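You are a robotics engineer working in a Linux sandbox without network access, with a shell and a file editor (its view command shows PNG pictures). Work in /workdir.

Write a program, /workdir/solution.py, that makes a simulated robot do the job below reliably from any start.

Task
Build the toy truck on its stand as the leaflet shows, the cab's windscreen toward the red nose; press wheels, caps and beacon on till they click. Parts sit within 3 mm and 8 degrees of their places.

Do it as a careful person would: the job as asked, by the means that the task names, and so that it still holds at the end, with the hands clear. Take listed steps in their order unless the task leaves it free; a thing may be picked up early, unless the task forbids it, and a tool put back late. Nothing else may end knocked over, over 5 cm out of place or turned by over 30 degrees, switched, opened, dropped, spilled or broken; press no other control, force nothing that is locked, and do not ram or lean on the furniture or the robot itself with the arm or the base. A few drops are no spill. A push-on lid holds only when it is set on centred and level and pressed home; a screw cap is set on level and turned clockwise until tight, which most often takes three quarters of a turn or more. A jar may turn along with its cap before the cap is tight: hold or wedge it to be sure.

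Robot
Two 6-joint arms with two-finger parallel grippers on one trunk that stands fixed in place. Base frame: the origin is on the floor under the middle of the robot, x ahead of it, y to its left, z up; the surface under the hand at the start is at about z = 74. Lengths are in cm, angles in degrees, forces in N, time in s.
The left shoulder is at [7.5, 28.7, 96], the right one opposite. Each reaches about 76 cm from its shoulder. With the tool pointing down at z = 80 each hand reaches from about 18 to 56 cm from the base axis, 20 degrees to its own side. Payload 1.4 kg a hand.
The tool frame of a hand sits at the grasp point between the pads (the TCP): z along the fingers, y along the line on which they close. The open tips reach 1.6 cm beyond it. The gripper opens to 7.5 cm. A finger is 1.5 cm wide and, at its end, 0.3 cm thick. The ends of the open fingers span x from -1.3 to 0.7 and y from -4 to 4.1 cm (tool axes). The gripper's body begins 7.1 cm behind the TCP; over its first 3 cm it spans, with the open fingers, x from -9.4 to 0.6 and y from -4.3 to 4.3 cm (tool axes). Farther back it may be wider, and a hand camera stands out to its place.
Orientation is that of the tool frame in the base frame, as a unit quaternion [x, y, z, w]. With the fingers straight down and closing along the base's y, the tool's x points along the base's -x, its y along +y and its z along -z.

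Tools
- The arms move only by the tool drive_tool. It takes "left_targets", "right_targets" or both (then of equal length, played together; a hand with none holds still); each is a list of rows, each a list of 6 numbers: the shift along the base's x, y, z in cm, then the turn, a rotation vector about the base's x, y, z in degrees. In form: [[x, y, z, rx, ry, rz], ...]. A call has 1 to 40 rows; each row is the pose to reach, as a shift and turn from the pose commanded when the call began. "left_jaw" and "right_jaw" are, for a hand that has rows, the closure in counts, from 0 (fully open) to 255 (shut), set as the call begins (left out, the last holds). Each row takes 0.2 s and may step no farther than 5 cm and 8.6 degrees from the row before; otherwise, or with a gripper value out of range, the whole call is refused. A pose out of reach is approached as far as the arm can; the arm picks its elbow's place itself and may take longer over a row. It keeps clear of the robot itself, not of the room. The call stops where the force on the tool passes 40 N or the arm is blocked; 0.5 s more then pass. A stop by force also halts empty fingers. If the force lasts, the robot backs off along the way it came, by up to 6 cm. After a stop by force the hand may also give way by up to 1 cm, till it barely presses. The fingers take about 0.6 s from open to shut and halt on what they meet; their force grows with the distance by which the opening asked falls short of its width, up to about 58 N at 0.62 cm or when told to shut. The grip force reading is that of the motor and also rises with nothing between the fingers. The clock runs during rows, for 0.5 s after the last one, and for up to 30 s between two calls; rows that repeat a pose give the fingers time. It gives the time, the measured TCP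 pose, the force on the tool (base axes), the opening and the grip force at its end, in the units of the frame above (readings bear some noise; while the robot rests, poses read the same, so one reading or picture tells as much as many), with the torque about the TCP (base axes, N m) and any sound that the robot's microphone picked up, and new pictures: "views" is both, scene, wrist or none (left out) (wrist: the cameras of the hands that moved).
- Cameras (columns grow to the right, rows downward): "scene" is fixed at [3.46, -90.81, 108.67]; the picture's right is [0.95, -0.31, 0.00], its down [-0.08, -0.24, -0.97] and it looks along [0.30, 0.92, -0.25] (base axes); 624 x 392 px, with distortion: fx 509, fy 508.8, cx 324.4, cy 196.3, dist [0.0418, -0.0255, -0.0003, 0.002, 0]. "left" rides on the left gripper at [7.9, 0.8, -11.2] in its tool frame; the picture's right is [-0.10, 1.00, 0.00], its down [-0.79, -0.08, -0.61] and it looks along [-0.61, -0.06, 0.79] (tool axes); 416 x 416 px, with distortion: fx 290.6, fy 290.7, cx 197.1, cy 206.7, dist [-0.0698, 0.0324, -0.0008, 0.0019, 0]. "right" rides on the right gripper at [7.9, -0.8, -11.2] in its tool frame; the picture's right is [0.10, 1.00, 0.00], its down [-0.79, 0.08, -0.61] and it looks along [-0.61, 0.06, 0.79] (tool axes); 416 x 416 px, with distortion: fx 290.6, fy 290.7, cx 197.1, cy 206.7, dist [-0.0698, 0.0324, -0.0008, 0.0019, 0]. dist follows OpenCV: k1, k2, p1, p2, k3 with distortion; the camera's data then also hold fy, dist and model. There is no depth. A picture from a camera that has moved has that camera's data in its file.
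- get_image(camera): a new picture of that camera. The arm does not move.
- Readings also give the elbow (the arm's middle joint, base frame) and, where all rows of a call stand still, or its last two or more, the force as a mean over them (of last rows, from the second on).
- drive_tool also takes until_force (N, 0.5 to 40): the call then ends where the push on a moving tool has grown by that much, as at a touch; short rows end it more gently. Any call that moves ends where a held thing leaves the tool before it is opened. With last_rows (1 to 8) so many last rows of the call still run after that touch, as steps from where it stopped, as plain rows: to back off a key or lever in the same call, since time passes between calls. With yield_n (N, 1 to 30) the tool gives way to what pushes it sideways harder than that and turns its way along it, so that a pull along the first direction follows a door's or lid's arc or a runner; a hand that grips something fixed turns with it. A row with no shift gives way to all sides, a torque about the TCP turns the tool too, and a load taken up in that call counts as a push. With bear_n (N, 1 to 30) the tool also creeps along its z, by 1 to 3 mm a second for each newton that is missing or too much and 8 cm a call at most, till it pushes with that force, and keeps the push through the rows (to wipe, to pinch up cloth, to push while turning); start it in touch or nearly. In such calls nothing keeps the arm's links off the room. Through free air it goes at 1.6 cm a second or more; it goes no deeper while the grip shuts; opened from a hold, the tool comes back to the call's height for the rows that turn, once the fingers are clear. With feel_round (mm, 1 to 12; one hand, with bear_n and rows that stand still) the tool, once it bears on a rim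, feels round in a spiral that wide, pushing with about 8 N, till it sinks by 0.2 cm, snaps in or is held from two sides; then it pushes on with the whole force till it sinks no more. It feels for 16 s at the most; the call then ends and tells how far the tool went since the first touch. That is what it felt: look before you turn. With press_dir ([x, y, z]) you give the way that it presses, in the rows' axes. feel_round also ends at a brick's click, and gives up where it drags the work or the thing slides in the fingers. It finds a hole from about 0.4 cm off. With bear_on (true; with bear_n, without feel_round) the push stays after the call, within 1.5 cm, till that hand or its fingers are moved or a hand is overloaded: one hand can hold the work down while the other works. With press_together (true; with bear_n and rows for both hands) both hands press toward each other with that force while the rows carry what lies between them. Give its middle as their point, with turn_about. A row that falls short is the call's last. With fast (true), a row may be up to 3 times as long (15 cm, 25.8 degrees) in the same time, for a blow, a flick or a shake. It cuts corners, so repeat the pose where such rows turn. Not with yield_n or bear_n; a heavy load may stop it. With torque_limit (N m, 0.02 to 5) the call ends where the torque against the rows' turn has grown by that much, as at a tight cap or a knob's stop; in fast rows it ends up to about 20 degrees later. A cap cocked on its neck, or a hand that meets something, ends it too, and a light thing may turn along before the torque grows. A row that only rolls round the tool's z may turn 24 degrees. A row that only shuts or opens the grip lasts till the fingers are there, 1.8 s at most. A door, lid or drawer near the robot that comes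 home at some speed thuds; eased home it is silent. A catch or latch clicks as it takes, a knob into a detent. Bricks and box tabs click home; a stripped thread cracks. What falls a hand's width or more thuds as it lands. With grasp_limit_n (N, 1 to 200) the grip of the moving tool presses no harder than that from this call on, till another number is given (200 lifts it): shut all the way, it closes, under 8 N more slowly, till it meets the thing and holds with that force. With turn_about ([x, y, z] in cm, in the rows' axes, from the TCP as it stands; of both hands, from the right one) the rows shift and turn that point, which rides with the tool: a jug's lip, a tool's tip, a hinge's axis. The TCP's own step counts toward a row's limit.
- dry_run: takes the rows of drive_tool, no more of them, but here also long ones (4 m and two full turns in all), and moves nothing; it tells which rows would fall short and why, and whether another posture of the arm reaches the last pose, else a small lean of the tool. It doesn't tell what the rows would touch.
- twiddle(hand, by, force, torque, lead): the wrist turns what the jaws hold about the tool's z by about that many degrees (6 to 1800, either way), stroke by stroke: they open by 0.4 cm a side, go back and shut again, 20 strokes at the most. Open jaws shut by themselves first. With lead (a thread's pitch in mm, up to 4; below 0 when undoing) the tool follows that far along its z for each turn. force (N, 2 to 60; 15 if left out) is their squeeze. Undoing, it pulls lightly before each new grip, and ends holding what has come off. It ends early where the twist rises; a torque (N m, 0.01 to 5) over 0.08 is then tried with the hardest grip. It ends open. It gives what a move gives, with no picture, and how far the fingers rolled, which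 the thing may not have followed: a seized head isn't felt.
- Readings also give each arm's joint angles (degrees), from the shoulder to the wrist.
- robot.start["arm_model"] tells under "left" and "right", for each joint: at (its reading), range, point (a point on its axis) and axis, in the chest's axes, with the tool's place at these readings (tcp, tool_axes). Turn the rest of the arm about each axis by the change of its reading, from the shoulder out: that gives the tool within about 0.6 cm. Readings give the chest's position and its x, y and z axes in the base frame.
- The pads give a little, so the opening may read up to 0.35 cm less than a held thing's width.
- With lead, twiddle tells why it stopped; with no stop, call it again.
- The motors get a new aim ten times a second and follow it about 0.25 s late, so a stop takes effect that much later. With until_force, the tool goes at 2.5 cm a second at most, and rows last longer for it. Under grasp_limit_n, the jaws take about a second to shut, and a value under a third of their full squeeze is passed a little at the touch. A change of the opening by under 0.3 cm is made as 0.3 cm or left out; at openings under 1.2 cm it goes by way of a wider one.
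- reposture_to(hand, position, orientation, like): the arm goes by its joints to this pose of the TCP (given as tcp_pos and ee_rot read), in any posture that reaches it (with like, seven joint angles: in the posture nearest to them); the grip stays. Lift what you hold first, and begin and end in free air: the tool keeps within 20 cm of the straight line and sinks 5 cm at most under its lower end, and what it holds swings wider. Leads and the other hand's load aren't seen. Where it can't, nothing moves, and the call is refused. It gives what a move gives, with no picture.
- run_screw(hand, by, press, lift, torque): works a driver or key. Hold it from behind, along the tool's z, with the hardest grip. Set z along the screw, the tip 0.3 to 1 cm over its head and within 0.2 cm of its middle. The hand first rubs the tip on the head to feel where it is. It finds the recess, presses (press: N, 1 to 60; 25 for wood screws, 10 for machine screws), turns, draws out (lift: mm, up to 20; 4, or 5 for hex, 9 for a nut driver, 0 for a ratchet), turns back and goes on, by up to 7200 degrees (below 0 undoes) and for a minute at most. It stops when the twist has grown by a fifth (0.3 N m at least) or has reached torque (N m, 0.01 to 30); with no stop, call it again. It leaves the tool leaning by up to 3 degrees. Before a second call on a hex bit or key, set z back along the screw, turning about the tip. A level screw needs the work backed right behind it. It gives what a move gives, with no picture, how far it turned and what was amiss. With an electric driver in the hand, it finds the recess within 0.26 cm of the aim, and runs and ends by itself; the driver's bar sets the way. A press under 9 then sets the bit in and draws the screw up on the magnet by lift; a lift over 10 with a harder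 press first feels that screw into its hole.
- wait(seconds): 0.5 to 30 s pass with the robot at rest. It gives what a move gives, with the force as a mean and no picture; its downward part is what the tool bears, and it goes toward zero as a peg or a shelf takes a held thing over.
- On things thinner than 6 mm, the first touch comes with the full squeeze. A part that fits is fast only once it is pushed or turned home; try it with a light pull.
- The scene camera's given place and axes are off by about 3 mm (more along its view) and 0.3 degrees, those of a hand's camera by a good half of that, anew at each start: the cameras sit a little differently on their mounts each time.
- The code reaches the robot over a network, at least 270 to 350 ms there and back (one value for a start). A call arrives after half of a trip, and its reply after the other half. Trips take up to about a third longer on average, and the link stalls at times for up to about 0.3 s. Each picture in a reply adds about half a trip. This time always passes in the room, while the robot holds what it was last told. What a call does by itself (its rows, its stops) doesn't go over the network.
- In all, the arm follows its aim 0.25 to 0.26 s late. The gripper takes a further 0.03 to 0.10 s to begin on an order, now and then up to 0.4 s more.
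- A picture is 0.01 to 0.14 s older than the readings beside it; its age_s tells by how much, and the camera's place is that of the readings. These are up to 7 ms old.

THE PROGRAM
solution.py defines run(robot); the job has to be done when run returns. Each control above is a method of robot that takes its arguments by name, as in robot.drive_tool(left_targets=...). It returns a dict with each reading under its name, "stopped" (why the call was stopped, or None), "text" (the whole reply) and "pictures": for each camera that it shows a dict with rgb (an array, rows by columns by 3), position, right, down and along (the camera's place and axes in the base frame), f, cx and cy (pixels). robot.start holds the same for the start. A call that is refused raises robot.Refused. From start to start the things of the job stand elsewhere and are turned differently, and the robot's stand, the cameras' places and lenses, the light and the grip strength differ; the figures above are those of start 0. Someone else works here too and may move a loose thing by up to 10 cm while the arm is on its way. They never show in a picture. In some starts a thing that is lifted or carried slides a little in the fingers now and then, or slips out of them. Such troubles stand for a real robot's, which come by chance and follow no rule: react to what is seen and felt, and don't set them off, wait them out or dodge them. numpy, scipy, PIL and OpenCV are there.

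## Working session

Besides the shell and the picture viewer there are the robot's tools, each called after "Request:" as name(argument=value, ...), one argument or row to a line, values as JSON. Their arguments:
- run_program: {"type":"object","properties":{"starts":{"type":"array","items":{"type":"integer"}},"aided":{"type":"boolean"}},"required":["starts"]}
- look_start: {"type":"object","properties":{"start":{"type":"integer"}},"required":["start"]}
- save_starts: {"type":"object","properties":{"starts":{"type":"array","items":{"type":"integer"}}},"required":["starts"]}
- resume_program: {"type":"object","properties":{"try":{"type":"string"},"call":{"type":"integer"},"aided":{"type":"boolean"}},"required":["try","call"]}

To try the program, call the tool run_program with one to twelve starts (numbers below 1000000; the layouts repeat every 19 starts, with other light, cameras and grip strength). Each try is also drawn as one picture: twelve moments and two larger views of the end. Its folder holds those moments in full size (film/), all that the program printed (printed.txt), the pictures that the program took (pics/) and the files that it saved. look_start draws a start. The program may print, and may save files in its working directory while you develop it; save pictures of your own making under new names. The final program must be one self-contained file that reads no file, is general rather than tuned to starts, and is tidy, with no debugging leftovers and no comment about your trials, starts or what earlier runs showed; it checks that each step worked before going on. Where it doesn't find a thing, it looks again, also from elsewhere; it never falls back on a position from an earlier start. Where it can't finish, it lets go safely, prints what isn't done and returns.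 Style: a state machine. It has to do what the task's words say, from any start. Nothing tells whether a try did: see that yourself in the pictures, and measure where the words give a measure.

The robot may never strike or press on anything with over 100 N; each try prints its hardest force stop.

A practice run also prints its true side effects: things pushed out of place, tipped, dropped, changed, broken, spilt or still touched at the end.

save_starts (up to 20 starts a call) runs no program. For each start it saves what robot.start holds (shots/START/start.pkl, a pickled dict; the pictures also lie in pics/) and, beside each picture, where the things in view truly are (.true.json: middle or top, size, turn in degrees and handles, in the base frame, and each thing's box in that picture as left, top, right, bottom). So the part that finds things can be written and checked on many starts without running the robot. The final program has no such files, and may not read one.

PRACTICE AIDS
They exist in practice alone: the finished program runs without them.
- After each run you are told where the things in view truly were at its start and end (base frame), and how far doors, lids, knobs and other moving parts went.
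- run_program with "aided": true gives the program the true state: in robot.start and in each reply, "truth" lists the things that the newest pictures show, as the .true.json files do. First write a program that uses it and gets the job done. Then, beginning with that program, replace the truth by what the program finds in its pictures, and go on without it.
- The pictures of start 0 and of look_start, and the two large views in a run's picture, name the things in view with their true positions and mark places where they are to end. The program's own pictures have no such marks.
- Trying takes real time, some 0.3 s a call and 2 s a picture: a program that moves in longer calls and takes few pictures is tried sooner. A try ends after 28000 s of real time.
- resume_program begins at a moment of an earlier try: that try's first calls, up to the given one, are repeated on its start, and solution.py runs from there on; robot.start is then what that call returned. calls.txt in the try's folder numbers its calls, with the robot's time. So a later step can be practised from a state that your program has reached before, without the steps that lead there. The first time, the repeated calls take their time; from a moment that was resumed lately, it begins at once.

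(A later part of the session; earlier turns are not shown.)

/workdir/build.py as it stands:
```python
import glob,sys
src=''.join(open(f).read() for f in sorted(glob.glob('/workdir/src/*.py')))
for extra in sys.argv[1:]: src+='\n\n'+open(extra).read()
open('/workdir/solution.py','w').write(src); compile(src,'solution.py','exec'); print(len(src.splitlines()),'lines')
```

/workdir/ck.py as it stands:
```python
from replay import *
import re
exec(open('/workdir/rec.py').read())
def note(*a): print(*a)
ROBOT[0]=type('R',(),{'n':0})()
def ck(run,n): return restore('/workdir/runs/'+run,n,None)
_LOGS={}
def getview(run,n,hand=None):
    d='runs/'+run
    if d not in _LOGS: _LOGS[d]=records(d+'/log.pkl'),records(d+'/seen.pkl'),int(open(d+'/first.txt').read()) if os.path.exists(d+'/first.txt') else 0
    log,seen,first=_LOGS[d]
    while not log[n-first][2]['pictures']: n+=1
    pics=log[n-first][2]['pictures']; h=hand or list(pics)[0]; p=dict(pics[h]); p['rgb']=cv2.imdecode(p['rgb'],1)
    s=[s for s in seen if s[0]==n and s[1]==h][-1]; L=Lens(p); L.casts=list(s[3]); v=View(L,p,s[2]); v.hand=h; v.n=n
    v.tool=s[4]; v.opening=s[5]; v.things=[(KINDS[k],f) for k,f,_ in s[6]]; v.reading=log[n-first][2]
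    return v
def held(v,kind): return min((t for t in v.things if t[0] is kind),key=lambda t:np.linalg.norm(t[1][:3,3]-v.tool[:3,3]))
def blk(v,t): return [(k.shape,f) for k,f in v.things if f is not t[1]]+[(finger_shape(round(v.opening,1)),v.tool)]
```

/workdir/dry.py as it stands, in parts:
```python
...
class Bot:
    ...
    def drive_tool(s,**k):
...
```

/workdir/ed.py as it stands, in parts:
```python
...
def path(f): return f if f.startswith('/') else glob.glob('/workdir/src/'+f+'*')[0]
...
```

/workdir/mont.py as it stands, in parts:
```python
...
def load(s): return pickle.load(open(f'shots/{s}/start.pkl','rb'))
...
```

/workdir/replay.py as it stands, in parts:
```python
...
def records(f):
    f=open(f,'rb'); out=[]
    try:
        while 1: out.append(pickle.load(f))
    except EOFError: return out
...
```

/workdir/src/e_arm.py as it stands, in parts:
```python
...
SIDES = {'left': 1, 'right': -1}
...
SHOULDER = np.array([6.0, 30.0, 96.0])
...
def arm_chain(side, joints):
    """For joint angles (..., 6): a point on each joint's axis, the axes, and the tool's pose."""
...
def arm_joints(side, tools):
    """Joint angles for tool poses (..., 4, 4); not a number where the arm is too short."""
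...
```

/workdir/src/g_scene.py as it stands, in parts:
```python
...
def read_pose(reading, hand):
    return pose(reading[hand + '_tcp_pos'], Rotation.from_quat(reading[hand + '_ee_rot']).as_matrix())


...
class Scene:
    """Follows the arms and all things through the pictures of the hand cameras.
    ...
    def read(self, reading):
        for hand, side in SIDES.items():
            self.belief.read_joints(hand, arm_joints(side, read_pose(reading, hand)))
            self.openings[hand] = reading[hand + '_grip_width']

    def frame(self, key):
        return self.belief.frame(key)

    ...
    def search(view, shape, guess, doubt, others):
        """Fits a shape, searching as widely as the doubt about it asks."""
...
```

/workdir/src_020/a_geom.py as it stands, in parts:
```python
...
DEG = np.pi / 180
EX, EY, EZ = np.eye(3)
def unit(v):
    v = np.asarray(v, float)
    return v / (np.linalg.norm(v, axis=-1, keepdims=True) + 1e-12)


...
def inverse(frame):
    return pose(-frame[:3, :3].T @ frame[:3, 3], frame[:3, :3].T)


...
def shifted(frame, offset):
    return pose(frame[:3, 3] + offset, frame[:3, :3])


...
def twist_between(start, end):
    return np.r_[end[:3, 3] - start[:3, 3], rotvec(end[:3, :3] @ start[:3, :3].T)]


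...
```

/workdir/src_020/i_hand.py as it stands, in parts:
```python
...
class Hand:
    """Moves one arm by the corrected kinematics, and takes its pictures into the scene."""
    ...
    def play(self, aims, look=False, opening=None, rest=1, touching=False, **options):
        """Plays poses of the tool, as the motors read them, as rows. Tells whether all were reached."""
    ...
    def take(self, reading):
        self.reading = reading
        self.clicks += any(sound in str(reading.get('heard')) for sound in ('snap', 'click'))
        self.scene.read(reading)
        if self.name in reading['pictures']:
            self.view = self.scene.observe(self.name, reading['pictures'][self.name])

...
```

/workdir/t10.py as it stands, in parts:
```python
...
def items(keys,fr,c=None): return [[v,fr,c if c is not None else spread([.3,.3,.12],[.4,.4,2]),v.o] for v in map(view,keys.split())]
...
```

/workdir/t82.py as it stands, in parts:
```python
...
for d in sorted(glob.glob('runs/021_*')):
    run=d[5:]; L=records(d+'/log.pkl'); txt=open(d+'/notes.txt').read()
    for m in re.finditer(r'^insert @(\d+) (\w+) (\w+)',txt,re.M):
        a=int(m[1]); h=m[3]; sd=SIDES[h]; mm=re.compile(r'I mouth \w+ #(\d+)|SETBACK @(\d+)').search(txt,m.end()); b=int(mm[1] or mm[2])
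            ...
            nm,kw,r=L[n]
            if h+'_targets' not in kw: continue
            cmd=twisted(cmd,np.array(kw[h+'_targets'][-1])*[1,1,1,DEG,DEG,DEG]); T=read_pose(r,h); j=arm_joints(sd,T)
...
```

View /workdir/v/a.png

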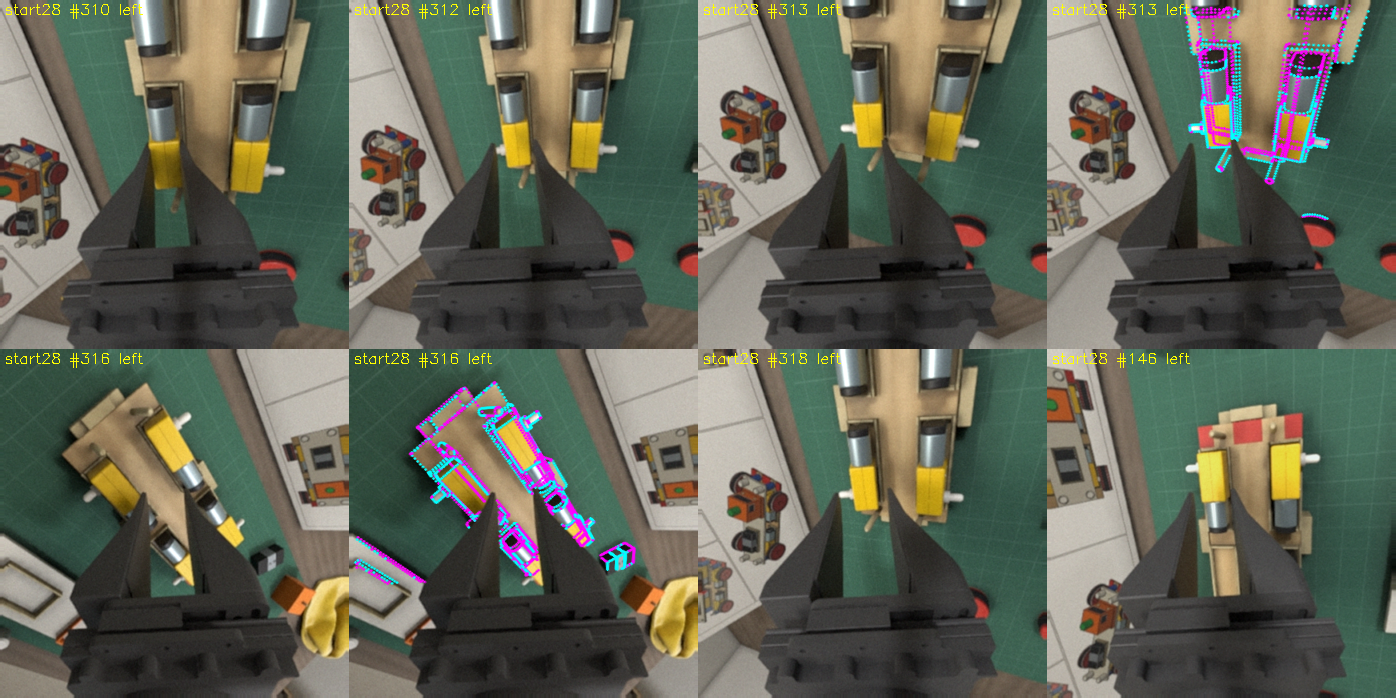

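```bash
cd /workdir && export OMP_NUM_THREADS=1 OPENBLAS_NUM_THREADS=1 && grep SETBACK runs/021_start{20,21,23,25,27,29,34,35,36}/notes.txt | sed 's/runs.021_start//; s/.notes.txt: *SETBACK//' && cat > t83.py <<'E'
from ck import *
import sys,glob
for a in sys.argv[1:]:
    run,b=a.split(':'); run=run.replace('_','_start'); b=int(b); txt=open('runs/'+run+'/notes.txt').read()
    a0=max(int(m[1]) for m in re.finditer(r'^insert @(\d+)',txt,re.M) if int(m[1])<b); job,st=ck(run,a0); h=job.hand.name; L=records('runs/'+run+'/log.pkl'); S={s[0]:s for s in records('runs/'+run+'/seen.pkl')}
    kind=job.thing.kind.name; i=job.scene.things.index(job.thing); ib=job.scene.things.index(job.seat.base.thing); print(a,kind,h,'joints',(arm_joints(SIDES[h],read_pose(L[b][2],h))/DEG).round())
    for n in range(a0+1,b+1):
        if n in S and len(S[n][6])==len(job.scene.things):
            B=S[n][6][ib][1]; F=S[n][6][i][1]; loc=(inverse(B)@F)[:3,3]-job.seat.frame[:3,3]; l=re.search(r'^  #%d . (.*)'%n,txt,re.M)[1]
            print('  ',n,len(L[n][1].get(h+'_targets',[])),loc.round(2),'NOGRID' if 'NOGRID' in l else '',' '.join(re.findall(r'(?:cha|dec):\S+',l)))
E
```

```text
20 @82 study: the motor is not to be seen clearly
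20 @402 insert: the right hand cannot reach that far
20 @475 bring: the battery slipped out of the fingers
21 @77 pick: the fingers missed the motor
23 @331 bring: the spacer slipped out of the fingers
23 @368 insert: the right hand cannot reach that far
25 @120 bring: the motor slipped out of the fingers
25 @333 study: the spacer is not to be seen clearly
25 @499 insert: the cap does not go in
25 @674 insert: the beacon does not go in
25 @699 bring: the cab may have left its place
25 @705 check: the cab does not sit in its place
27 @276 put_down: no clear way for the right hand
27 @315 check: the wheel does not sit in its place
27 @318 study: the wheel is not to be seen clearly
27 @340 insert: the motor may have left its place
27 @347 check: the motor does not sit in its place
27 @545 study: the battery is not to be seen clearly
29 @458 insert: the cap does not go in
34 @400 bring: the cap is the wrong way round
35 @343 insert: the spacer does not line up with its place
35 @459 insert: the cap does not line up with its place
35 @572 insert: the cab does not line up with its place
36 @45 study: the motor is not to be seen clearly
36 @111 insert: the motor does not line up with its place
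36 @404 insert: the spacer does not line up with its place
36 @452 insert: the spacer does not line up with its place
```

```bash
cd /workdir && export OMP_NUM_THREADS=1 OPENBLAS_NUM_THREADS=1 && python3 t83.py 021_35:343 021_35:459 021_35:572 021_36:111 021_36:404 021_36:452 | cut -c1-110
```

```text
021_35:343 spacer right joints [13. 62. 58. 54. 58. 97.]
   341 6 [ 0.16 -0.02  3.88]  cha:43,75/66/0 dec:74,100/6/0
   342 7 [-0.03 -0.1   4.13]  cha:42,75/73/1 dec:80,98/44/0
   343 5 [0.04 0.08 4.12]  cha:42,75/73/2 dec:82,99/37/0
021_35:459 cap right joints [ 31.  77.  25.  62.  62. 112.]
   453 6 [ 0.07 -0.01  1.18]  dec:81,95/29/0 cha:61,90/12/0
   454 5 [ 0.03 -0.18  0.95]  dec:81,94/35/1 cha:55,91/13/0
   455 5 [ 0.13 -0.07  0.97]  dec:80,91/35/1 cha:48,76/12/0
   456 5 [ 0.01 -0.19  0.95]  dec:81,92/34/1 cha:50,82/12/0
   457 5 [ 0.08 -0.1   1.08]  dec:82,94/35/1 cha:49,84/12/0
   458 5 [ 0.15 -0.22  0.96]  dec:81,93/36/0 cha:53,84/12/0
   459 5 [-0.17  0.06  1.25]  dec:76,94/27/2 cha:53,84/14/0
021_35:572 cab right joints [ 21.  53.  66.  50.  73. 112.]
   566 6 [ 0.22 -0.07  0.63]  dec:48,77/40/0 cha:42,65/32/0
   567 5 [-0.05 -0.04  0.89]  dec:52,83/43/1 cha:41,69/33/1
   568 5 [ 0.02 -0.22  0.57]  dec:53,85/45/0 cha:37,67/28/0
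   569 5 [-0.16  0.06  0.95]  dec:51,82/42/1 cha:41,70/31/0
   570 5 [-0.05 -0.15  0.58]  dec:51,82/42/0 cha:40,70/30/0
   571 6 [0.09 0.09 1.02]  dec:50,76/36/0 cha:31,59/28/0!
   572 6 [0.03 0.1  0.62]  dec:49,81/42/1 cha:39,70/30/0
021_36:111 motor left joints [ 35.  67.  37.  65.  81. -54.]
   108 5 [-0.11 -0.31  0.7 ]  cha:66,85/106/2 dec:64,77/111/0
   109 5 [0.09 0.16 1.16]  cha:62,87/114/3 dec:64,76/112/0
   110 5 [-0.09 -0.12  0.59]  cha:61,83/106/1 dec:66,78/112/1
   111 5 [0.07 0.17 1.29]  cha:63,86/115/2 dec:64,76/114/1
021_36:404 spacer right joints [ 7. 65. 53. 61. 57. 92.]
   392 6 [-0.03 -0.13  3.81]  cha:45,80/67/0
   393 5 [0.07 0.07 3.82]  cha:43,78/67/0
   394 5 [ 0.07 -0.07  3.6 ]  cha:45,77/68/1
   395 5 [ 0.01 -0.05  3.72]  cha:45,77/70/0
   396 4 [-0.07  0.18  3.6 ]  cha:45,74/67/0
   398 5 [-0.1  -0.02  3.77]  cha:45,78/68/0
   399 8 [0.16 0.15 4.37]  cha:42,71/72/0 dec:66,100/33/0
   400 5 [-0.21  0.05  3.78]  cha:40,77/71/5 dec:68,100/31/0
   401 5 [-0.19 -0.21  3.68]  cha:40,77/68/7 dec:66,98/38/0
   402 5 [-0.11  0.24  3.87]  cha:42,78/72/4 dec:65,100/27/0
   403 5 [-0.16  0.19  3.8 ]  cha:44,77/77/0 dec:63,100/30/0
   404 5 [-0.18  0.11  3.81]  cha:42,75/74/1 dec:67,100/35/0
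021_36:452 spacer right joints [ 24.  74.  30.  62.  58. 112.]
   450 6 [-0.1  -0.08  3.52]  cha:49,88/22/1 dec:77,99/35/0
   451 5 [-0.13  0.26  4.26]  cha:47,87/22/1 dec:89,100/31/0
   452 5 [-0.03  0.21  4.49]  cha:45,84/21/1 dec:85,100/40/0
```

```bash
cd /workdir && export OMP_NUM_THREADS=1 OPENBLAS_NUM_THREADS=1 && cat > t84.py <<'E'
import numpy as np
np.set_printoptions(precision=2,suppress=True,linewidth=200)
R=np.load('lags.npy'); j=R[:,4:10]; lag=R[:,10:16]; cmd=j+lag
i=np.flatnonzero(R[:,2]>1)
for lo,hi in ((24,50),(50,70),(70,170)):
    k=i[(j[i,2]>=lo)&(j[i,2]<hi)]; print(lo,hi,len(k))
    for q in range(6):
        X=np.c_[np.ones(len(k)),lag[k-1,q],cmd[k,q]-cmd[k-1,q]]; y=lag[k,q]; c=np.linalg.lstsq(X,y,rcond=None)[0]
        print('  joint',q,'coef',c,'sd %.2f -> %.2f'%(y.std(),(y-X@c).std()),'corr lag,prev %.2f'%np.corrcoef(y,lag[k-1,q])[0,1])
    C=np.cov((lag[k]-lag[k-1]).T); w,v=np.linalg.eigh(C); print('  main',np.sqrt(w[::-1]),v[:,-1])
E
python3 t84.py
```

```text
24 50 162
  joint 0 coef [-0.01  0.51  0.08] sd 0.08 -> 0.06 corr lag,prev 0.58
  joint 1 coef [-0.03  0.36  0.07] sd 0.41 -> 0.37 corr lag,prev 0.42
  joint 2 coef [0.08 0.3  0.01] sd 0.88 -> 0.84 corr lag,prev 0.30
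  joint 3 coef [-0.22  0.38  0.03] sd 0.63 -> 0.58 corr lag,prev 0.38
  joint 4 coef [-0.02  0.66  0.27] sd 0.30 -> 0.15 corr lag,prev 0.79
  joint 5 coef [-0.03  0.63  0.35] sd 0.22 -> 0.13 corr lag,prev 0.80
  main [1.32 0.21 0.18 0.15 0.13 0.06] [ 0.    0.32 -0.8   0.51  0.02 -0.02]
50 70 228
  joint 0 coef [-0.    0.72  0.01] sd 0.11 -> 0.08 corr lag,prev 0.73
  joint 1 coef [0.01 0.65 0.08] sd 0.31 -> 0.22 corr lag,prev 0.69
  joint 2 coef [ 0.04  0.55 -0.01] sd 0.54 -> 0.45 corr lag,prev 0.55
  joint 3 coef [-0.12  0.58 -0.01] sd 0.44 -> 0.36 corr lag,prev 0.59
  joint 4 coef [0.01 0.92 0.01] sd 0.32 -> 0.17 corr lag,prev 0.85
  joint 5 coef [0.01 0.72 0.14] sd 0.24 -> 0.15 corr lag,prev 0.74
  main [0.68 0.2  0.14 0.12 0.09 0.07] [-0.   -0.32  0.75 -0.58 -0.01  0.02]
70 170 156
  joint 0 coef [0.   0.57 0.09] sd 0.09 -> 0.07 corr lag,prev 0.63
  joint 1 coef [0.06 0.51 0.09] sd 0.23 -> 0.19 corr lag,prev 0.56
  joint 2 coef [-0.    0.49 -0.1 ] sd 0.38 -> 0.34 corr lag,prev 0.45
  joint 3 coef [-0.08  0.6  -0.06] sd 0.38 -> 0.31 corr lag,prev 0.57
  joint 4 coef [0.   0.71 0.27] sd 0.21 -> 0.12 corr lag,prev 0.82
  joint 5 coef [0.02 0.65 0.26] sd 0.24 -> 0.14 corr lag,prev 0.79
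  main [0.57 0.17 0.12 0.11 0.08 0.06] [-0.02 -0.34  0.71 -0.61 -0.01 -0.02]
```

```bash
cd /workdir && cat > e5.py <<'E'
def run(robot):
    scene=Scene(robot.start); h=Hand(robot,scene,'right'); rng=np.random.default_rng(0)
    h.take(robot.start)
    def cmd(T,path,**k):
        rows=[(twist_between(h.command,P)/[1,1,1,DEG,DEG,DEG]).round(3).tolist() for P in path]
        r=robot.drive_tool(right_targets=rows,views='none',**k); h.command=path[-1]; return read_pose(r,'right')
    for elbow,sh in ((40,58),(75,42)):
        q=np.array([20,sh,elbow,172-sh-elbow,80,60.])*DEG; T=arm_chain(-1,q)[2]; print('pose',T[:3,3].round(1))
        h.play([shifted(T,6*EZ),T],touching=True,rest=2)
        rad=unit((T[:3,3]-SHOULDER*[1,-1,1])*[1,1,0]); tan=np.cross(rad,EZ); A=np.array([rad,tan,EZ])
        styles={'now':[(0,.2,.7,s) for s in (1,.6,.3,0,0)],
                'rest':[(0,.2,.7,s) for s in (1,.6,.3,0,0,0,0,0)],
                'slow':[(0,.2,.7,s) for s in (.5,1,1,.8,.6,.45,.3,.2,.1,0,0)],
                'long':[(0,.3,1.5,s) for s in (.5,1,1,.7,.45,.25,.1,0,0)],
                'in':[(-.5,.2,.7,s) for s in (.5,1,1,.6,.3,.1,0,0)],
                'out':[(.3,.2,.7,s) for s in (.5,1,1,.6,.3,.1,0,0)],
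                'direct':[(0,0,0,0)]*3}
        for name,st in styles.items():
            out=[]; out2=[]
            for k in range(14):
                G=shifted(T,rng.normal(size=3)*0.08)
                R=cmd(G,[shifted(G,s*np.array([a,b,c])@A) for a,b,c,s in st]); out.append(A@(R[:3,3]-G[:3,3]))
                if name!='direct' and k%2:
                    R2=cmd(G,[shifted(G,-d*EZ) for d in (.3,.55,.8,.8)]); out2.append(A@(R2[:3,3]-R[:3,3]))
            out=np.array(out[1:]); print(elbow,name,'mean',out.mean(0).round(2),'sd',out.std(0).round(3),'adv',(np.mean(out2,0).round(2),np.std(out2,0).round(3)) if out2 else '')
E
python3 build.py e5.py
```

```text
3012 lines
```

Request:
run_program(
  starts=[28],
  aided=true,
)

```text
start 28: the program crashed; ended at 3 s after 2 calls; force stops 0; side effects: none; picture: runs/022_start28/film.png
truly, at the start (base frame, cm): drive motor middle [61.8, 45.1, 75.6], turned 111.0 degrees; drive motor middle [58.8, 24.5, 76.7], turned -94.0 degrees; drive motor middle [50.0, 43.5, 76.0], turned 135.0 degrees; drive motor middle [66.1, 28.2, 76.7], turned 9.0 degrees; spacer middle [58.8, -10.3, 76.2], turned 51.0 degrees; spacer middle [49.8, -12.3, 76.2], turned 60.0 degrees; spacer middle [52.0, -33.0, 75.1], turned 11.0 degrees; spacer middle [51.3, -27.1, 76.2], turned 30.0 degrees; truck deck middle [44.0, 6.5, 76.6], turned -91.0 degrees; truck cab middle [64.6, -21.4, 77.3], turned -67.0 degrees; battery pack middle [64.1, -11.1, 75.9], turned 157.0 degrees; bottle cap wheel middle [51.3, 27.2, 75.9], turned 180.0 degrees; bottle cap wheel middle [42.5, 27.7, 75.9], turned 38.0 degrees; bottle cap wheel middle [50.8, 35.0, 75.9], turned -90.0 degrees; bottle cap wheel middle [57.6, 32.8, 75.9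], turned 112.0 degrees; post cap middle [54.1, -12.3, 75.8], turned 120.0 degrees
truly, at the end (base frame, cm): drive motor middle [61.8, 45.1, 75.6], turned 111.0 degrees; drive motor middle [58.8, 24.5, 76.7], turned -94.0 degrees; drive motor middle [50.0, 43.5, 76.0], turned 135.0 degrees; drive motor middle [66.1, 28.2, 76.7], turned 9.0 degrees; spacer middle [58.8, -10.3, 76.2], turned 51.0 degrees; spacer middle [49.8, -12.3, 76.2], turned 60.0 degrees; spacer middle [52.0, -33.0, 75.1], turned 11.0 degrees; spacer middle [51.3, -27.1, 76.2], turned 30.0 degrees; truck deck middle [44.0, 6.5, 76.6], turned -91.0 degrees; truck cab middle [64.6, -21.4, 77.3], turned -67.0 degrees; battery pack middle [64.1, -11.1, 75.9], turned 157.0 degrees; bottle cap wheel middle [51.3, 27.2, 75.9], turned 180.0 degrees; bottle cap wheel middle [42.5, 27.7, 75.9], turned 38.0 degrees; bottle cap wheel middle [50.8, 35.0, 75.9], turned -90.0 degrees; bottle cap wheel middle [57.6, 32.8, 75.9], turned 112.0 degrees; post cap middle [54.1, -12.3, 75.8], turned 120.0 degrees
pose [51.2 -6.5 89.3]
Traceback (most recent call last):
  File "solution.py", line 3009, in run
    R=cmd(G,[shifted(G,s*np.array([a,b,c])@A) for a,b,c,s in st]); out.append(A@(R[:3,3]-G[:3,3]))
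  File "solution.py", line 2993, in cmd
    r=robot.drive_tool(right_targets=rows,views='none',**k); h.command=path[-1]; return read_pose(r,'right')
Refused: row 1 steps farther than a row can; nothing moved
```

```bash
cd /workdir && ls && wc -l src/*.py && cat build.py && cat src/k_job.py
```

```text
ba.pkl
ba.py
build.py
c1.py
cal0.pkl
cams0.pkl
capset.pkl
ck.py
dev.py
dry.py
e1.py
e2.py
e3.py
e4.py
e5.py
ed.py
ends.pkl
ends2.pkl
g1.py
geo.py
kin.py
lags.npy
last.py
m2.py
m3.py
mont.py
nn.sh
p.sh
pics
rec.py
replay.py
runs
sheet.py
shots
show.py
solution.py
src
src_019
src_020
src_bak1
src_bak2
src_bak3
start0
sv.py
t1.py
t10.py
t11.py
t12.py
t13.py
t14.py
t15.py
t16.py
t17.py
t18.py
t19.py
t2.py
t20.py
t21.py
t22.py
t23.py
t24.py
t25.py
t26.py
t27.py
t28.py
t29.py
t3.py
t30.py
t31.py
t32.py
t33.py
t34.py
t35.py
t36.py
t37.py
t38.py
t39.py
t4.py
t40.py
t41.py
t42.py
t43.py
t44.py
t45.py
t46.py
t47.py
t48.py
t49.py
t5.py
t50.py
t51.py
t52.py
t53.py
t54.py
t55.py
t56.py
t57.py
t58.py
t59.py
t6.py
t60.py
t61.py
t62.py
t63.py
t64.py
t65.py
t66.py
t67.py
t68.py
t69.py
t7.py
t70.py
t71.py
t72.py
t73.py
t74.py
t75.py
t76.py
t77.py
t78.py
t79.py
t8.py
t80.py
t81.py
t82.py
t83.py
t84.py
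t9.py
tab.py
te.py
v
xlib.py
   110 src/a_geom.py
   151 src/b_shapes.py
   203 src/c_parts.py
   382 src/d_vision.py
    81 src/e_arm.py
   173 src/f_belief.py
   543 src/g_scene.py
   195 src/h_room.py
   232 src/i_hand.py
   379 src/j_plan.py
   536 src/k_job.py
  2985 total
import glob,sys
src=''.join(open(f).read() for f in sorted(glob.glob('/workdir/src/*.py')))
for extra in sys.argv[1:]: src+='\n\n'+open(extra).read()
open('/workdir/solution.py','w').write(src); compile(src,'solution.py','exec'); print(len(src.splitlines()),'lines')

# ---------------------------------------------------------------- the job

class Job:
    """A state machine: each state is a method that gives the next one, and a setback leads to recover."""

    SURVEY = [(13, -15), (15, 3), (31, 6), (29, -14), (44, -13), (44, 5)]
    SEARCH = [(0, 0), (0, -9), (-7, 3), (7, 3), (-7, -3), (7, -3)]
    PECKS = [(0, 0), (0, 0), (0, -1), (0, 1), (1, 0), (-1, 0)]
    PATIENCE = 12

    def __init__(self, robot):
        self.scene = Scene(robot.start)
        self.hands = {name: Hand(robot, self.scene, name) for name in SIDES}
        self.hand = self.hands['right']
        self.steps, self.tour = [], []
        self.failures = self.sweeps = self.clicks = self.follows = 0
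        self.seats = self.seat = self.thing = self.move = self.spin = self.tilt = self.first_sight = None
        for hand in self.hands.values():
            hand.take(robot.start)
            self.scene.check_fingers(hand.view)

    def run(self, state):
        while state:
            try:
                state = state()
            except Setback as setback:
                print('Setback: %s.' % setback)
                self.failures += 1
                state = self.recover if self.failures < self.PATIENCE + 3 else self.finish

    # ------------------------------------------------------------ helpers

    def use(self, name):
        """Makes one hand the working one and parks the other."""
        for hand in self.hands.values():
            if hand.name != name:
                self.hand = hand
                hand.park()
        self.hand = self.hands[name]
        return self.hand

    def nearer(self, point):
        """The hand to look at a point with: the working one, unless the point is far on the other side."""
        side = self.hand.side * (1 if self.hand.side * point[1] > -8 else -1)
        return self.use('left' if side > 0 else 'right')

    def wanted(self):
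        """The kinds of which not all parts are known."""
        return [kind for kind in LOOSE_KINDS if sum(thing.sure for thing in self.scene.of_kind(kind)) < kind.count]

    def reach(self):
        """How far off the mat parts are looked for."""
        return 9 + 6 * self.sweeps

    def glance(self, point, distance, steepness, azimuth=None, kinds=None, keen=False):
        view = self.hand.look_at(point, distance, steepness * DEG, None if azimuth is None else azimuth * DEG)
        if view:
            self.scene.check_fingers(view)
            if not self.scene.leaflet:
                self.scene.find_leaflet(view)
            self.scene.discover(view, self.wanted() if kinds is None else kinds, self.reach(), keen)
        return view

    def bearing(self, point):
        """The direction, in degrees, from the working arm's shoulder to a point."""
        return np.arctan2(point[1] - self.hand.side * SHOULDER[1], point[0] - SHOULDER[0]) / DEG

    def loose(self):
        return [thing for thing in self.scene.of_kind(self.seats[0].kind) if not thing.fitted]

    def aim(self, frame):
        """The tool's pose at which the held part has this pose; a round one may spin to suit the planned grasp."""
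        grip = self.hand.grip
        if self.thing.kind.spun:
            planned = inverse(self.move.grasp)
            grip = pose(grip[:3, 3], swing(planned[:3, 2], grip[:3, 2]) @ planned[:3, :3])
        return frame @ inverse(grip)

    def before(self, short, offset=0.0):
        """The tool's pose with the held part this far short of its seat."""
        return self.aim(shifted(self.seat.pose(short, self.move.lean) @ self.spin @ self.tilt, offset))

    def ease(self):
        """Where the arm would not reach the seat, lets the part tilt a little about its leading end."""
        seat, self.tilt = self.seat, np.eye(4)
        home = seat.pose(seat.short, self.move.lean) @ self.spin
        back = home[:3, :3].T @ twist_between(self.before(seat.short), self.move.target @ self.move.grasp)[3:]
        end = home[:3, :3].T @ seat.inward * self.thing.shape.half
        for angle in np.arange(1.5, 4.6, 1.5) * DEG:
            tools = np.array([self.before(short) for short in (seat.stroke + 0.3, seat.stages[-1])])
            if joint_room(self.hand.joints_for(tools)).min() > -1 * DEG:
                return
            self.tilt = about(end, turn(unit(back), min(angle, np.linalg.norm(back))))

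    def slipped_out(self):
        return self.hand.opening < self.move.width - 0.45

    def watch_load(self):
        """Follows the held part in the last picture, in case it has slid in the fingers."""
        hand = self.hand
        if self.slipped_out():
            raise Setback('the %s slipped out of the fingers' % self.thing)
        fit = hand.view.fits.get(self.thing)
        if fit and fit.expected > 8 and (fit.quality + fit.match < 1.3 or fit.surprise > 12):
            lever = carry(fit.frame[:3, 3] - apply(hand.tool, EZ))
            slide = lever @ spread([0.1, 0.01, 0.4], [1, 10, 1], axes_from(hand.tool[:3, 1], -EZ)) @ lever.T
            if self.scene.relocate(hand.view, self.thing, slide, self.first_sight):
                self.first_sight = hand.view

    def watch_base(self):
        """Makes sure in the last picture that the thing which is to take the part is still in its own seat."""
        base, view = self.seat.base, self.hand.view
        fit = view.fits.get(base.thing)
        if base.kind in (MOTOR, CAB) and fit and fit.expected > 20 and fit.quality < 0.35:
            moved = self.scene.relocate(view, base.thing, spread(0.3, 12))
            if not base.holds(self.scene.frame(base.thing)) or not moved and fit.quality < 0.2:
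                base.done = False
                raise Setback('the %s may have left its place' % base.thing)

    def allow_slip(self):
        self.scene.belief.loosen(self.thing, spread([0.02, 0.002, 0.02], [0.1, 0.7, 0.1]))

    def let_go(self, parent, doubt, frame=None):
        """Opens the fingers and lifts the hand; the part is expected to stay, or to settle in the given pose."""
        hand, belief = self.hand, self.scene.belief
        belief.hand_over(self.thing, parent)
        if frame is not None:
            belief.put(self.thing, inverse(self.scene.frame(parent)) @ frame, np.zeros((6, 6)), parent)
        belief.loosen(self.thing, doubt)
        hand.load = None
        hand.jaws(min(self.move.width + 0.6, OPEN))
        hand.rise(look=True)

    def vacate(self, seat):
        """Takes a seat, and all that rests on its part, to be empty again."""
        for other in sum(self.steps, []):
            if other.base is seat and other.thing:
                self.vacate(other)
        self.scene.belief.hand_over(seat.thing, None)
        if seat.kind is DECK:
            self.scene.lead = self.scene.chassis
        seat.thing.fitted = seat.thing.sure = seat.done = False
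        seat.thing = None

    def verdict(self, seat):
        """Whether the last picture shows a part in its seat; None if it cannot tell. A white cap shows by hiding its post."""
        scene, view, thing = self.scene, self.hand.view, seat.thing
        if seat.kind is CAP:
            bare = scene.shows_post(view, apply(seat.pose(), (0, 0, 0.1)), thing)
            return None if bare is None else not bare
        if thing in view.fits and not seat.kind.spun:
            scene.relocate(view, thing, spread(0.3, 10))
        fit, share = view.fits.get(thing), scene.filling(view, thing, seat.pose())
        if share is not None and share < 0.1 or seat.kind is CAB and scene.check_ends(view, thing):
            return False
        if fit and fit.support > 6 and fit.quality + fit.match > 0.85:
            return seat.holds(scene.frame(thing))
        if seat.kind is WHEEL and fit and fit.expected > 14 and fit.quality + fit.match < 0.5 and (share or 0) < 0.6:
            return False
        if seat.kind.spun:
            return True if share is not None and share > (0.25 if seat.kind is SPACER else 0.6) else None
        return False if fit and fit.expected > 20 and fit.quality + fit.match < 0.6 else None

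    def sits(self, seat):
        """Looks, from more than one side if need be, whether a part is in its seat; None if no picture tells."""
        against = 0
        for azimuth in (None, 50, -50, 0):
            if azimuth is not None or seat.thing is not self.thing:
                point = self.scene.frame(seat.thing)[:3, 3]
                self.nearer(point)
                self.scene.belief.loosen(seat.thing, spread(0.05, 1.5))
                if not self.glance(point, 17, 60, self.bearing(point) + (azimuth or 0), []):
                    continue
            verdict = self.verdict(seat)
            if verdict:
                return True
            against += verdict is not None
            if against > 1:
                break
        return False if against else None

    def dropped_in(self, seat):
        """Whether a round part that has gone missing has ended in this seat after all."""
        seat.thing = self.scene.add(seat.kind, seat.frame, spread(0.1, 3), seat.base.thing)
        seat.thing.fitted, seat.clicked, seat.presses = True, False, 0
        found = False
        try:
            found = self.sits(seat)
        finally:
            if not found:
                self.scene.remove(seat.thing)
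                seat.thing = None
        return found

    # ------------------------------------------------------------ finding things

    def find_chassis(self):
        for name, point in (('right', (45, -3)), ('left', (50, 3)), ('right', (38, -10)), ('left', (40, 8))):
            view = self.use(name).look_at(np.r_[point, CHASSIS_LEVEL], 36, 68 * DEG, 0)
            if view and self.scene.find_chassis(view):
                self.steps = leaflet_steps(self.scene)
                self.tour = list(self.first_tour())
                return self.survey
        return self.finish

    def first_tour(self):
        """Each hand looks at the chassis from several sides, which calibrates it, and then over its half of the table."""
        for name in ('right', 'left'):
            side = SIDES[name]
            for distance, steepness, azimuth in ((28, 68, -20), (22, 50, -60), (22, 45, 10), (20, 70, -90)):
                yield name, ON_STAND[:3, 3], distance, steepness, side * azimuth, []
            yield name, ON_RESTS[:3, 3], 26, 75, 0
            for along, across in self.SURVEY:
                yield name, (-side * along, across, 0), 27, 72, 0

    def survey(self):
        """Takes the pictures of the first tour, and then looks again where a part that is still missing showed in part."""
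        scene = self.scene
        while self.tour:
            name, point, *sight = self.tour.pop(0)
            self.use(name)
            self.glance(apply(scene.frame(scene.mat), point), *sight)
        while self.follows < 10:
            self.follows += 1
            hint = scene.take_hint([kind for kind in LOOSE_KINDS if len(scene.of_kind(kind)) < kind.count], self.reach())
            if hint:
                self.nearer(hint[1])
                self.glance(hint[1], 24, 70, self.bearing(hint[1]))
        return self.choose

    def choose(self):
        """Takes up the first step of the leaflet that is not done."""
        if self.tour:
            return self.survey
        self.seats = next(filter(None, ([seat for seat in step if not seat.done] for step in self.steps)), None)
        if not self.seats or self.failures >= self.PATIENCE:
            return self.finish
        for seat in self.seats:
            if seat.thing:
                self.seat, self.thing = seat, None
                return self.check
        if not self.loose():
            return self.search
        self.thing = max(self.loose(), key=lambda thing: thing.quality + 0.1 * min(thing.sightings, 3) - 0.3 * thing.troubles)
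        return self.study

    def search(self):
        """Looks for a missing part: first where there was a sign of one, then all over the table."""
        scene, kind = self.scene, self.seats[0].kind
        hint = scene.take_hint([kind], self.reach())
        if not hint and kind.spun and not self.sweeps and any(self.dropped_in(seat) for seat in self.seats):
            return self.choose
        if hint:
            views = [(hint[1], 24, 0), (hint[1], 19, 60), (hint[1], 19, -60)]
        else:
            offset = np.array(self.SEARCH[self.sweeps % len(self.SEARCH)])
            views = [(apply(scene.frame(scene.mat), (*(offset + (-side * along, across)), 0)), 24, (50, -50, 0)[self.sweeps % 3])
                     for side in (self.hand.side, -self.hand.side) for along, across in [(0, -12), (5, 8)] + self.SURVEY]
            self.sweeps += 1
            self.failures += 2
        for point, distance, azimuth in views:
            self.nearer(point)
            self.glance(point, distance, 70, self.bearing(point) + azimuth, [kind], keen=bool(hint))
            if self.loose():
                break
        return self.choose

    def study(self):
        """Looks closely at the part till two pictures agree on it and it is clear which way round it lies."""
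        scene, thing = self.scene, self.thing
        self.nearer(scene.frame(thing)[:3, 3])
        agreed = 0
        for azimuth in (-40, 40, -90, 90, 0):
            frame = scene.frame(thing)
            bearing, steepness = self.bearing(frame[:3, 3]) + azimuth, 62
            if thing.kind in HOLLOW and not thing.ends_known and abs(frame[2, 2]) < 0.6 and azimuth:
                along = np.arctan2(frame[1, 2], frame[0, 2]) / DEG
                bearing, steepness = bearing + (along - bearing + 90) % 180 - 90, 45
            view = self.glance(frame[:3, 3], 19, steepness, bearing)
            if thing not in scene.things:
                return self.choose
            if view and scene.review(view, thing):
                agreed += 1
                if not thing.way_known:
                    scene.check_ends(view, thing)
                if thing.way_known or agreed > 2:
                    thing.sure = True
                    scene.settle(thing)
                    return self.plan
            if thing.misses > 1:
                break
        scene.forget(thing)
        raise Setback('the %s is not to be seen clearly' % thing)

    def plan(self):
        self.move = Planner(self.scene, self.thing, self.seats, self.failures).plan()
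        if not self.move:
            self.thing.troubles += 1
            raise Setback('no way to take the %s' % self.thing)
        self.seat = self.move.seat
        return self.pick

    # ------------------------------------------------------------ carrying

    def pick(self):
        scene, thing, move = self.scene, self.thing, self.move
        scene.belief.values[thing] = scene.belief.values[thing] @ inverse(scene.frame(thing)) @ move.source
        hand = self.use(move.hand)
        up = upward(move.source @ move.grasp)
        hand.hover(shifted(scene.frame(thing) @ move.grasp, 3.5 * up), look=True, opening=move.opening)
        if thing not in scene.things:
            return self.choose
        thing.doubted = thing.misses > 0 and not thing.doubted
        if thing.doubted:
            return self.study
        hand.take_slack(-up)
        hand.approach(shifted(scene.frame(thing) @ move.grasp, 1.3 * up), -up, 2.0, look=True)
        if thing not in scene.things:
            raise Setback('the %s is gone' % thing)
        hand.approach(scene.frame(thing) @ move.grasp, -up, 1.3)
        hand.shut(thing.kind.grip)
        if not -0.45 < hand.opening - move.width < 0.2:
            hand.jaws(move.opening)
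            thing.troubles += 1
            scene.belief.loosen(thing, spread(0.5, 15))
            raise Setback('the fingers missed the %s' % thing)
        scene.grasp(hand.name, thing, move.grasp[:3, 1])
        hand.load = thing
        thing.carries += 1
        self.failures += thing.carries > 4
        self.first_sight = hand.look()
        hand.rise(look=True)
        self.watch_load()
        return self.bring if move.seat else self.put_down

    def put_down(self):
        """Sets the part down on the mat, to take it again in a better way."""
        hand, target = self.hand, self.move.target
        self.allow_slip()
        hand.hover(self.aim(shifted(target, 2 * EZ)), look=True)
        self.watch_load()
        hand.take_slack(-EZ)
        hand.advance(self.aim(target), 0.5)
        self.let_go(None, spread(0.2, 10))
        return self.study if self.thing in self.scene.things and not self.move.seat else self.choose

    def bring(self):
        """Carries the part to a point above the mouth of its seat."""
        hand, seat = self.hand, self.seat
        self.spin, self.tilt = inverse(seat.pose(seat.short, self.move.lean)) @ self.move.target, np.eye(4)
        self.allow_slip()
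        hand.hover(shifted(self.before(seat.stroke + 1.0), seat.lift * EZ), look=True)
        self.watch_load()
        self.watch_base()
        if self.scene.check_ends(hand.view, self.thing):
            half_turn = HALF_TURNS[seat.kind]
            self.move.source, self.move.grasp = self.move.source @ half_turn, half_turn @ self.move.grasp
            raise Setback('the %s is the wrong way round' % self.thing)
        hand.take_slack(seat.inward)
        return self.insert

    def line_up(self, offset):
        """Brings the part up to the mouth, again and again, till the pictures show it in line."""
        hand, seat, shape = self.hand, self.seat, self.thing.shape
        doubts = 0
        for attempt in range(7):
            self.ease()
            hand.approach(self.before(seat.stroke + 0.3, offset), seat.inward, sway=0.2, look=True)
            self.watch_load()
            self.watch_base()
            error = twist_between(hand.tool, self.before(seat.stroke + 0.3, offset))
            points = apply(self.scene.frame(self.thing), -shape.half[2:, None] * EZ if self.thing.kind.spun else shape.corners)
            misses = np.cross(error[:3] + np.cross(error[3:], points - hand.tool[:3, 3]), seat.inward)
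            placed = hand.view.anchored or hand.sees(self.scene.lead)
            if placed and np.linalg.norm(misses, axis=1).max() < 0.04 + 0.004 * shape.radius + 0.012 * attempt:
                return
            doubts += not placed or attempt > 0 and error[:3] @ seat.inward > 0.25
            if doubts > 1:
                break
        raise Setback('the %s does not line up with its place' % self.thing)

    def slides_in(self, offset):
        """Pushes the part in by stages, so lightly that it stops at what it meets. Tells whether it went all the way."""
        hand, seat, scene = self.hand, self.seat, self.scene
        home = seat.pose()[:3, 3]
        for stage in seat.stages:
            self.allow_touch()
            hand.advance(self.before(stage, offset), look=True)
            place = scene.frame(self.thing)[:3, 3]
            left = max((home - place) @ seat.inward, (seat.pose()[:3, 3] - place) @ seat.inward)
            aside = np.linalg.norm(np.cross(place - seat.pose()[:3, 3], seat.inward))
            if left > max(stage, seat.short) + 0.28 or aside > 0.4 or self.slipped_out():
                return False
        return True

    def allow_touch(self):
        """Allows for the light things of the truck to give way to a touch."""
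        self.scene.jostle(0.5)
        if self.seat.kind is WHEEL:
            self.scene.belief.loosen(self.seat.base.thing, spread([0.03, 0.07, 0.02], [2.5, 0.2, 0.7]))

    def insert(self):
        """Lines the part up and slides it in; where it is held up, it backs off and tries a little aside."""
        hand, seat = self.hand, self.seat
        self.clicks = hand.clicks
        for peck in self.PECKS:
            offset = self.scene.frame(seat.base.thing)[:3, :2] @ peck * 0.08
            self.line_up(offset)
            if self.slides_in(offset):
                if seat.kind in (CAP, BEACON):
                    self.push_home(self.before(0.1, offset), hand.grip[:3, 3])
                return self.release
            hand.advance(self.before(seat.stroke + 0.6, offset), 0.5)
            self.allow_touch()
            self.allow_slip()
        raise Setback('the %s does not go in' % self.thing)

    def release(self):
        seat, thing = self.seat, self.thing
        seat.thing, thing.fitted = thing, True
        seat.clicked, seat.presses = self.hand.clicks > self.clicks, 0
        self.allow_touch()
        short = seat.short if seat.push_fit and not seat.clicked else 0
        self.let_go(seat.base.thing, spread(0.04, 1) if seat.clicked else spread(0.1, 3), seat.pose(short) @ self.spin)
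        return self.check

    def check(self):
        """Makes sure by sight that the part sits in its seat; a push fit has to have clicked, or be seen to be home."""
        seat = self.seat
        sits, unheard = self.sits(seat), seat.push_fit and not seat.clicked
        home = sits and seat.left(self.scene.frame(seat.thing)) < 0.1
        if sits is False or unheard and not home and seat.presses > (3 if sits else 1):
            if seat.clicked and seat.base.base and self.sits(seat.base) is False:
                seat = seat.base
            self.vacate(seat)
            raise Setback('the %s does not sit in its place' % seat.kind)
        self.thing = seat.thing
        self.watch_base()
        if unheard and (seat.presses < 2 or not home):
            return self.squeeze if seat.kind is WHEEL else self.press
        if seat.kind is DECK:
            self.scene.lead = seat.thing
        seat.done, self.failures, self.sweeps = True, 0, 0
        return self.choose

    # ------------------------------------------------------------ pressing home

    def come_down(self, poses, opening, without):
        """Brings a hand to just above the best of these poses, and gives that pose as the last picture has it."""
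        scene, base = self.scene, self.seat.base.thing
        name, tool = best_pose(scene, poses, opening, without, self.hand.name)
        local, up = inverse(scene.frame(base)) @ tool, upward(tool) if opening else EZ
        hand = self.use(name)
        hand.hover(shifted(tool, 3 * up), look=True, opening=opening)
        self.watch_base()
        hand.take_slack(-up)
        hand.approach(shifted(scene.frame(base) @ local, 1.2 * up), -up, 1.8, look=True)
        return scene.frame(base) @ local

    def squeeze(self):
        """Presses a wheel onto its axle between the fingers, so that nothing pushes on the truck."""
        seat = self.seat
        tool = self.come_down(squeezing_poses(seat), 5.2, [seat.thing, seat.base.thing])
        hand = self.hand
        hand.approach(tool, -upward(tool), 1.2)
        self.clicks = hand.clicks
        hand.shut()
        missing = hand.opening < 3.5
        hand.jaws(5.0)
        if missing:
            self.vacate(seat)
            raise Setback('the wheel is not on its axle')
        return self.pressed()

    def press(self):
        """Presses a cap or the beacon down with the shut fingertips."""
        tool = self.come_down(pressing_poses(self.seat), 0, [self.seat.thing])
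        hand = self.hand
        hand.approach(shifted(tool, 0.4 * EZ), -EZ, 0.8)
        self.clicks = hand.clicks
        hand.advance(tool)
        self.push_home(shifted(tool, -0.1 * EZ), FINGERTIPS)
        return self.pressed()

    def push_home(self, tool, point):
        """Pushes down at a point of the hand, and then harder, till there is a click."""
        for force in (18, 28):
            if self.hand.clicks == self.clicks:
                self.hand.push(tool, point, -force * EZ)

    def pressed(self):
        seat, clicked = self.seat, self.hand.clicks > self.clicks
        seat.clicked, seat.presses = clicked, seat.presses + 1
        self.allow_touch()
        if clicked:
            self.scene.belief.put(seat.thing, seat.frame, spread(0.04, 1), seat.base.thing)
        self.hand.rise(look=True)
        if not clicked:
            raise Setback('the %s did not click' % self.thing)
        return self.check

    # ------------------------------------------------------------ setbacks and the end

    def recover(self):
        """Backs off, and gets the hand empty: a held part goes back to where it was taken."""
        hand, scene = self.hand, self.scene
        if hand.load and self.slipped_out():
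            scene.forget(hand.load)
            hand.load = None
        if hand.tool[2, 3] < CRUISE + 4:
            hand.rise(2.8)
        if not hand.load:
            return self.choose if self.steps else self.find_chassis
        self.thing.troubles += 1
        self.move.target = shifted(self.move.source, 0.1 * EZ)
        return self.put_down

    def finish(self):
        """Takes the hands away, and tells what is not done."""
        for step in self.steps:
            if not all(seat.done for seat in step):
                print('Not done: %d of %d, %s.' % (sum(not seat.done for seat in step), len(step), step[0].kind))
        if not self.steps:
            print('Not done: the chassis was not found.')
        for hand in sorted(self.hands.values(), key=lambda hand: hand is not self.hand):
            with suppress(Setback):
                if hand.load:
                    hand.set_down()
            for _ in range(3):
                with suppress(Setback):
                    hand.park()
                    break
                with suppress(Setback):
                    hand.rise()
        return None
```

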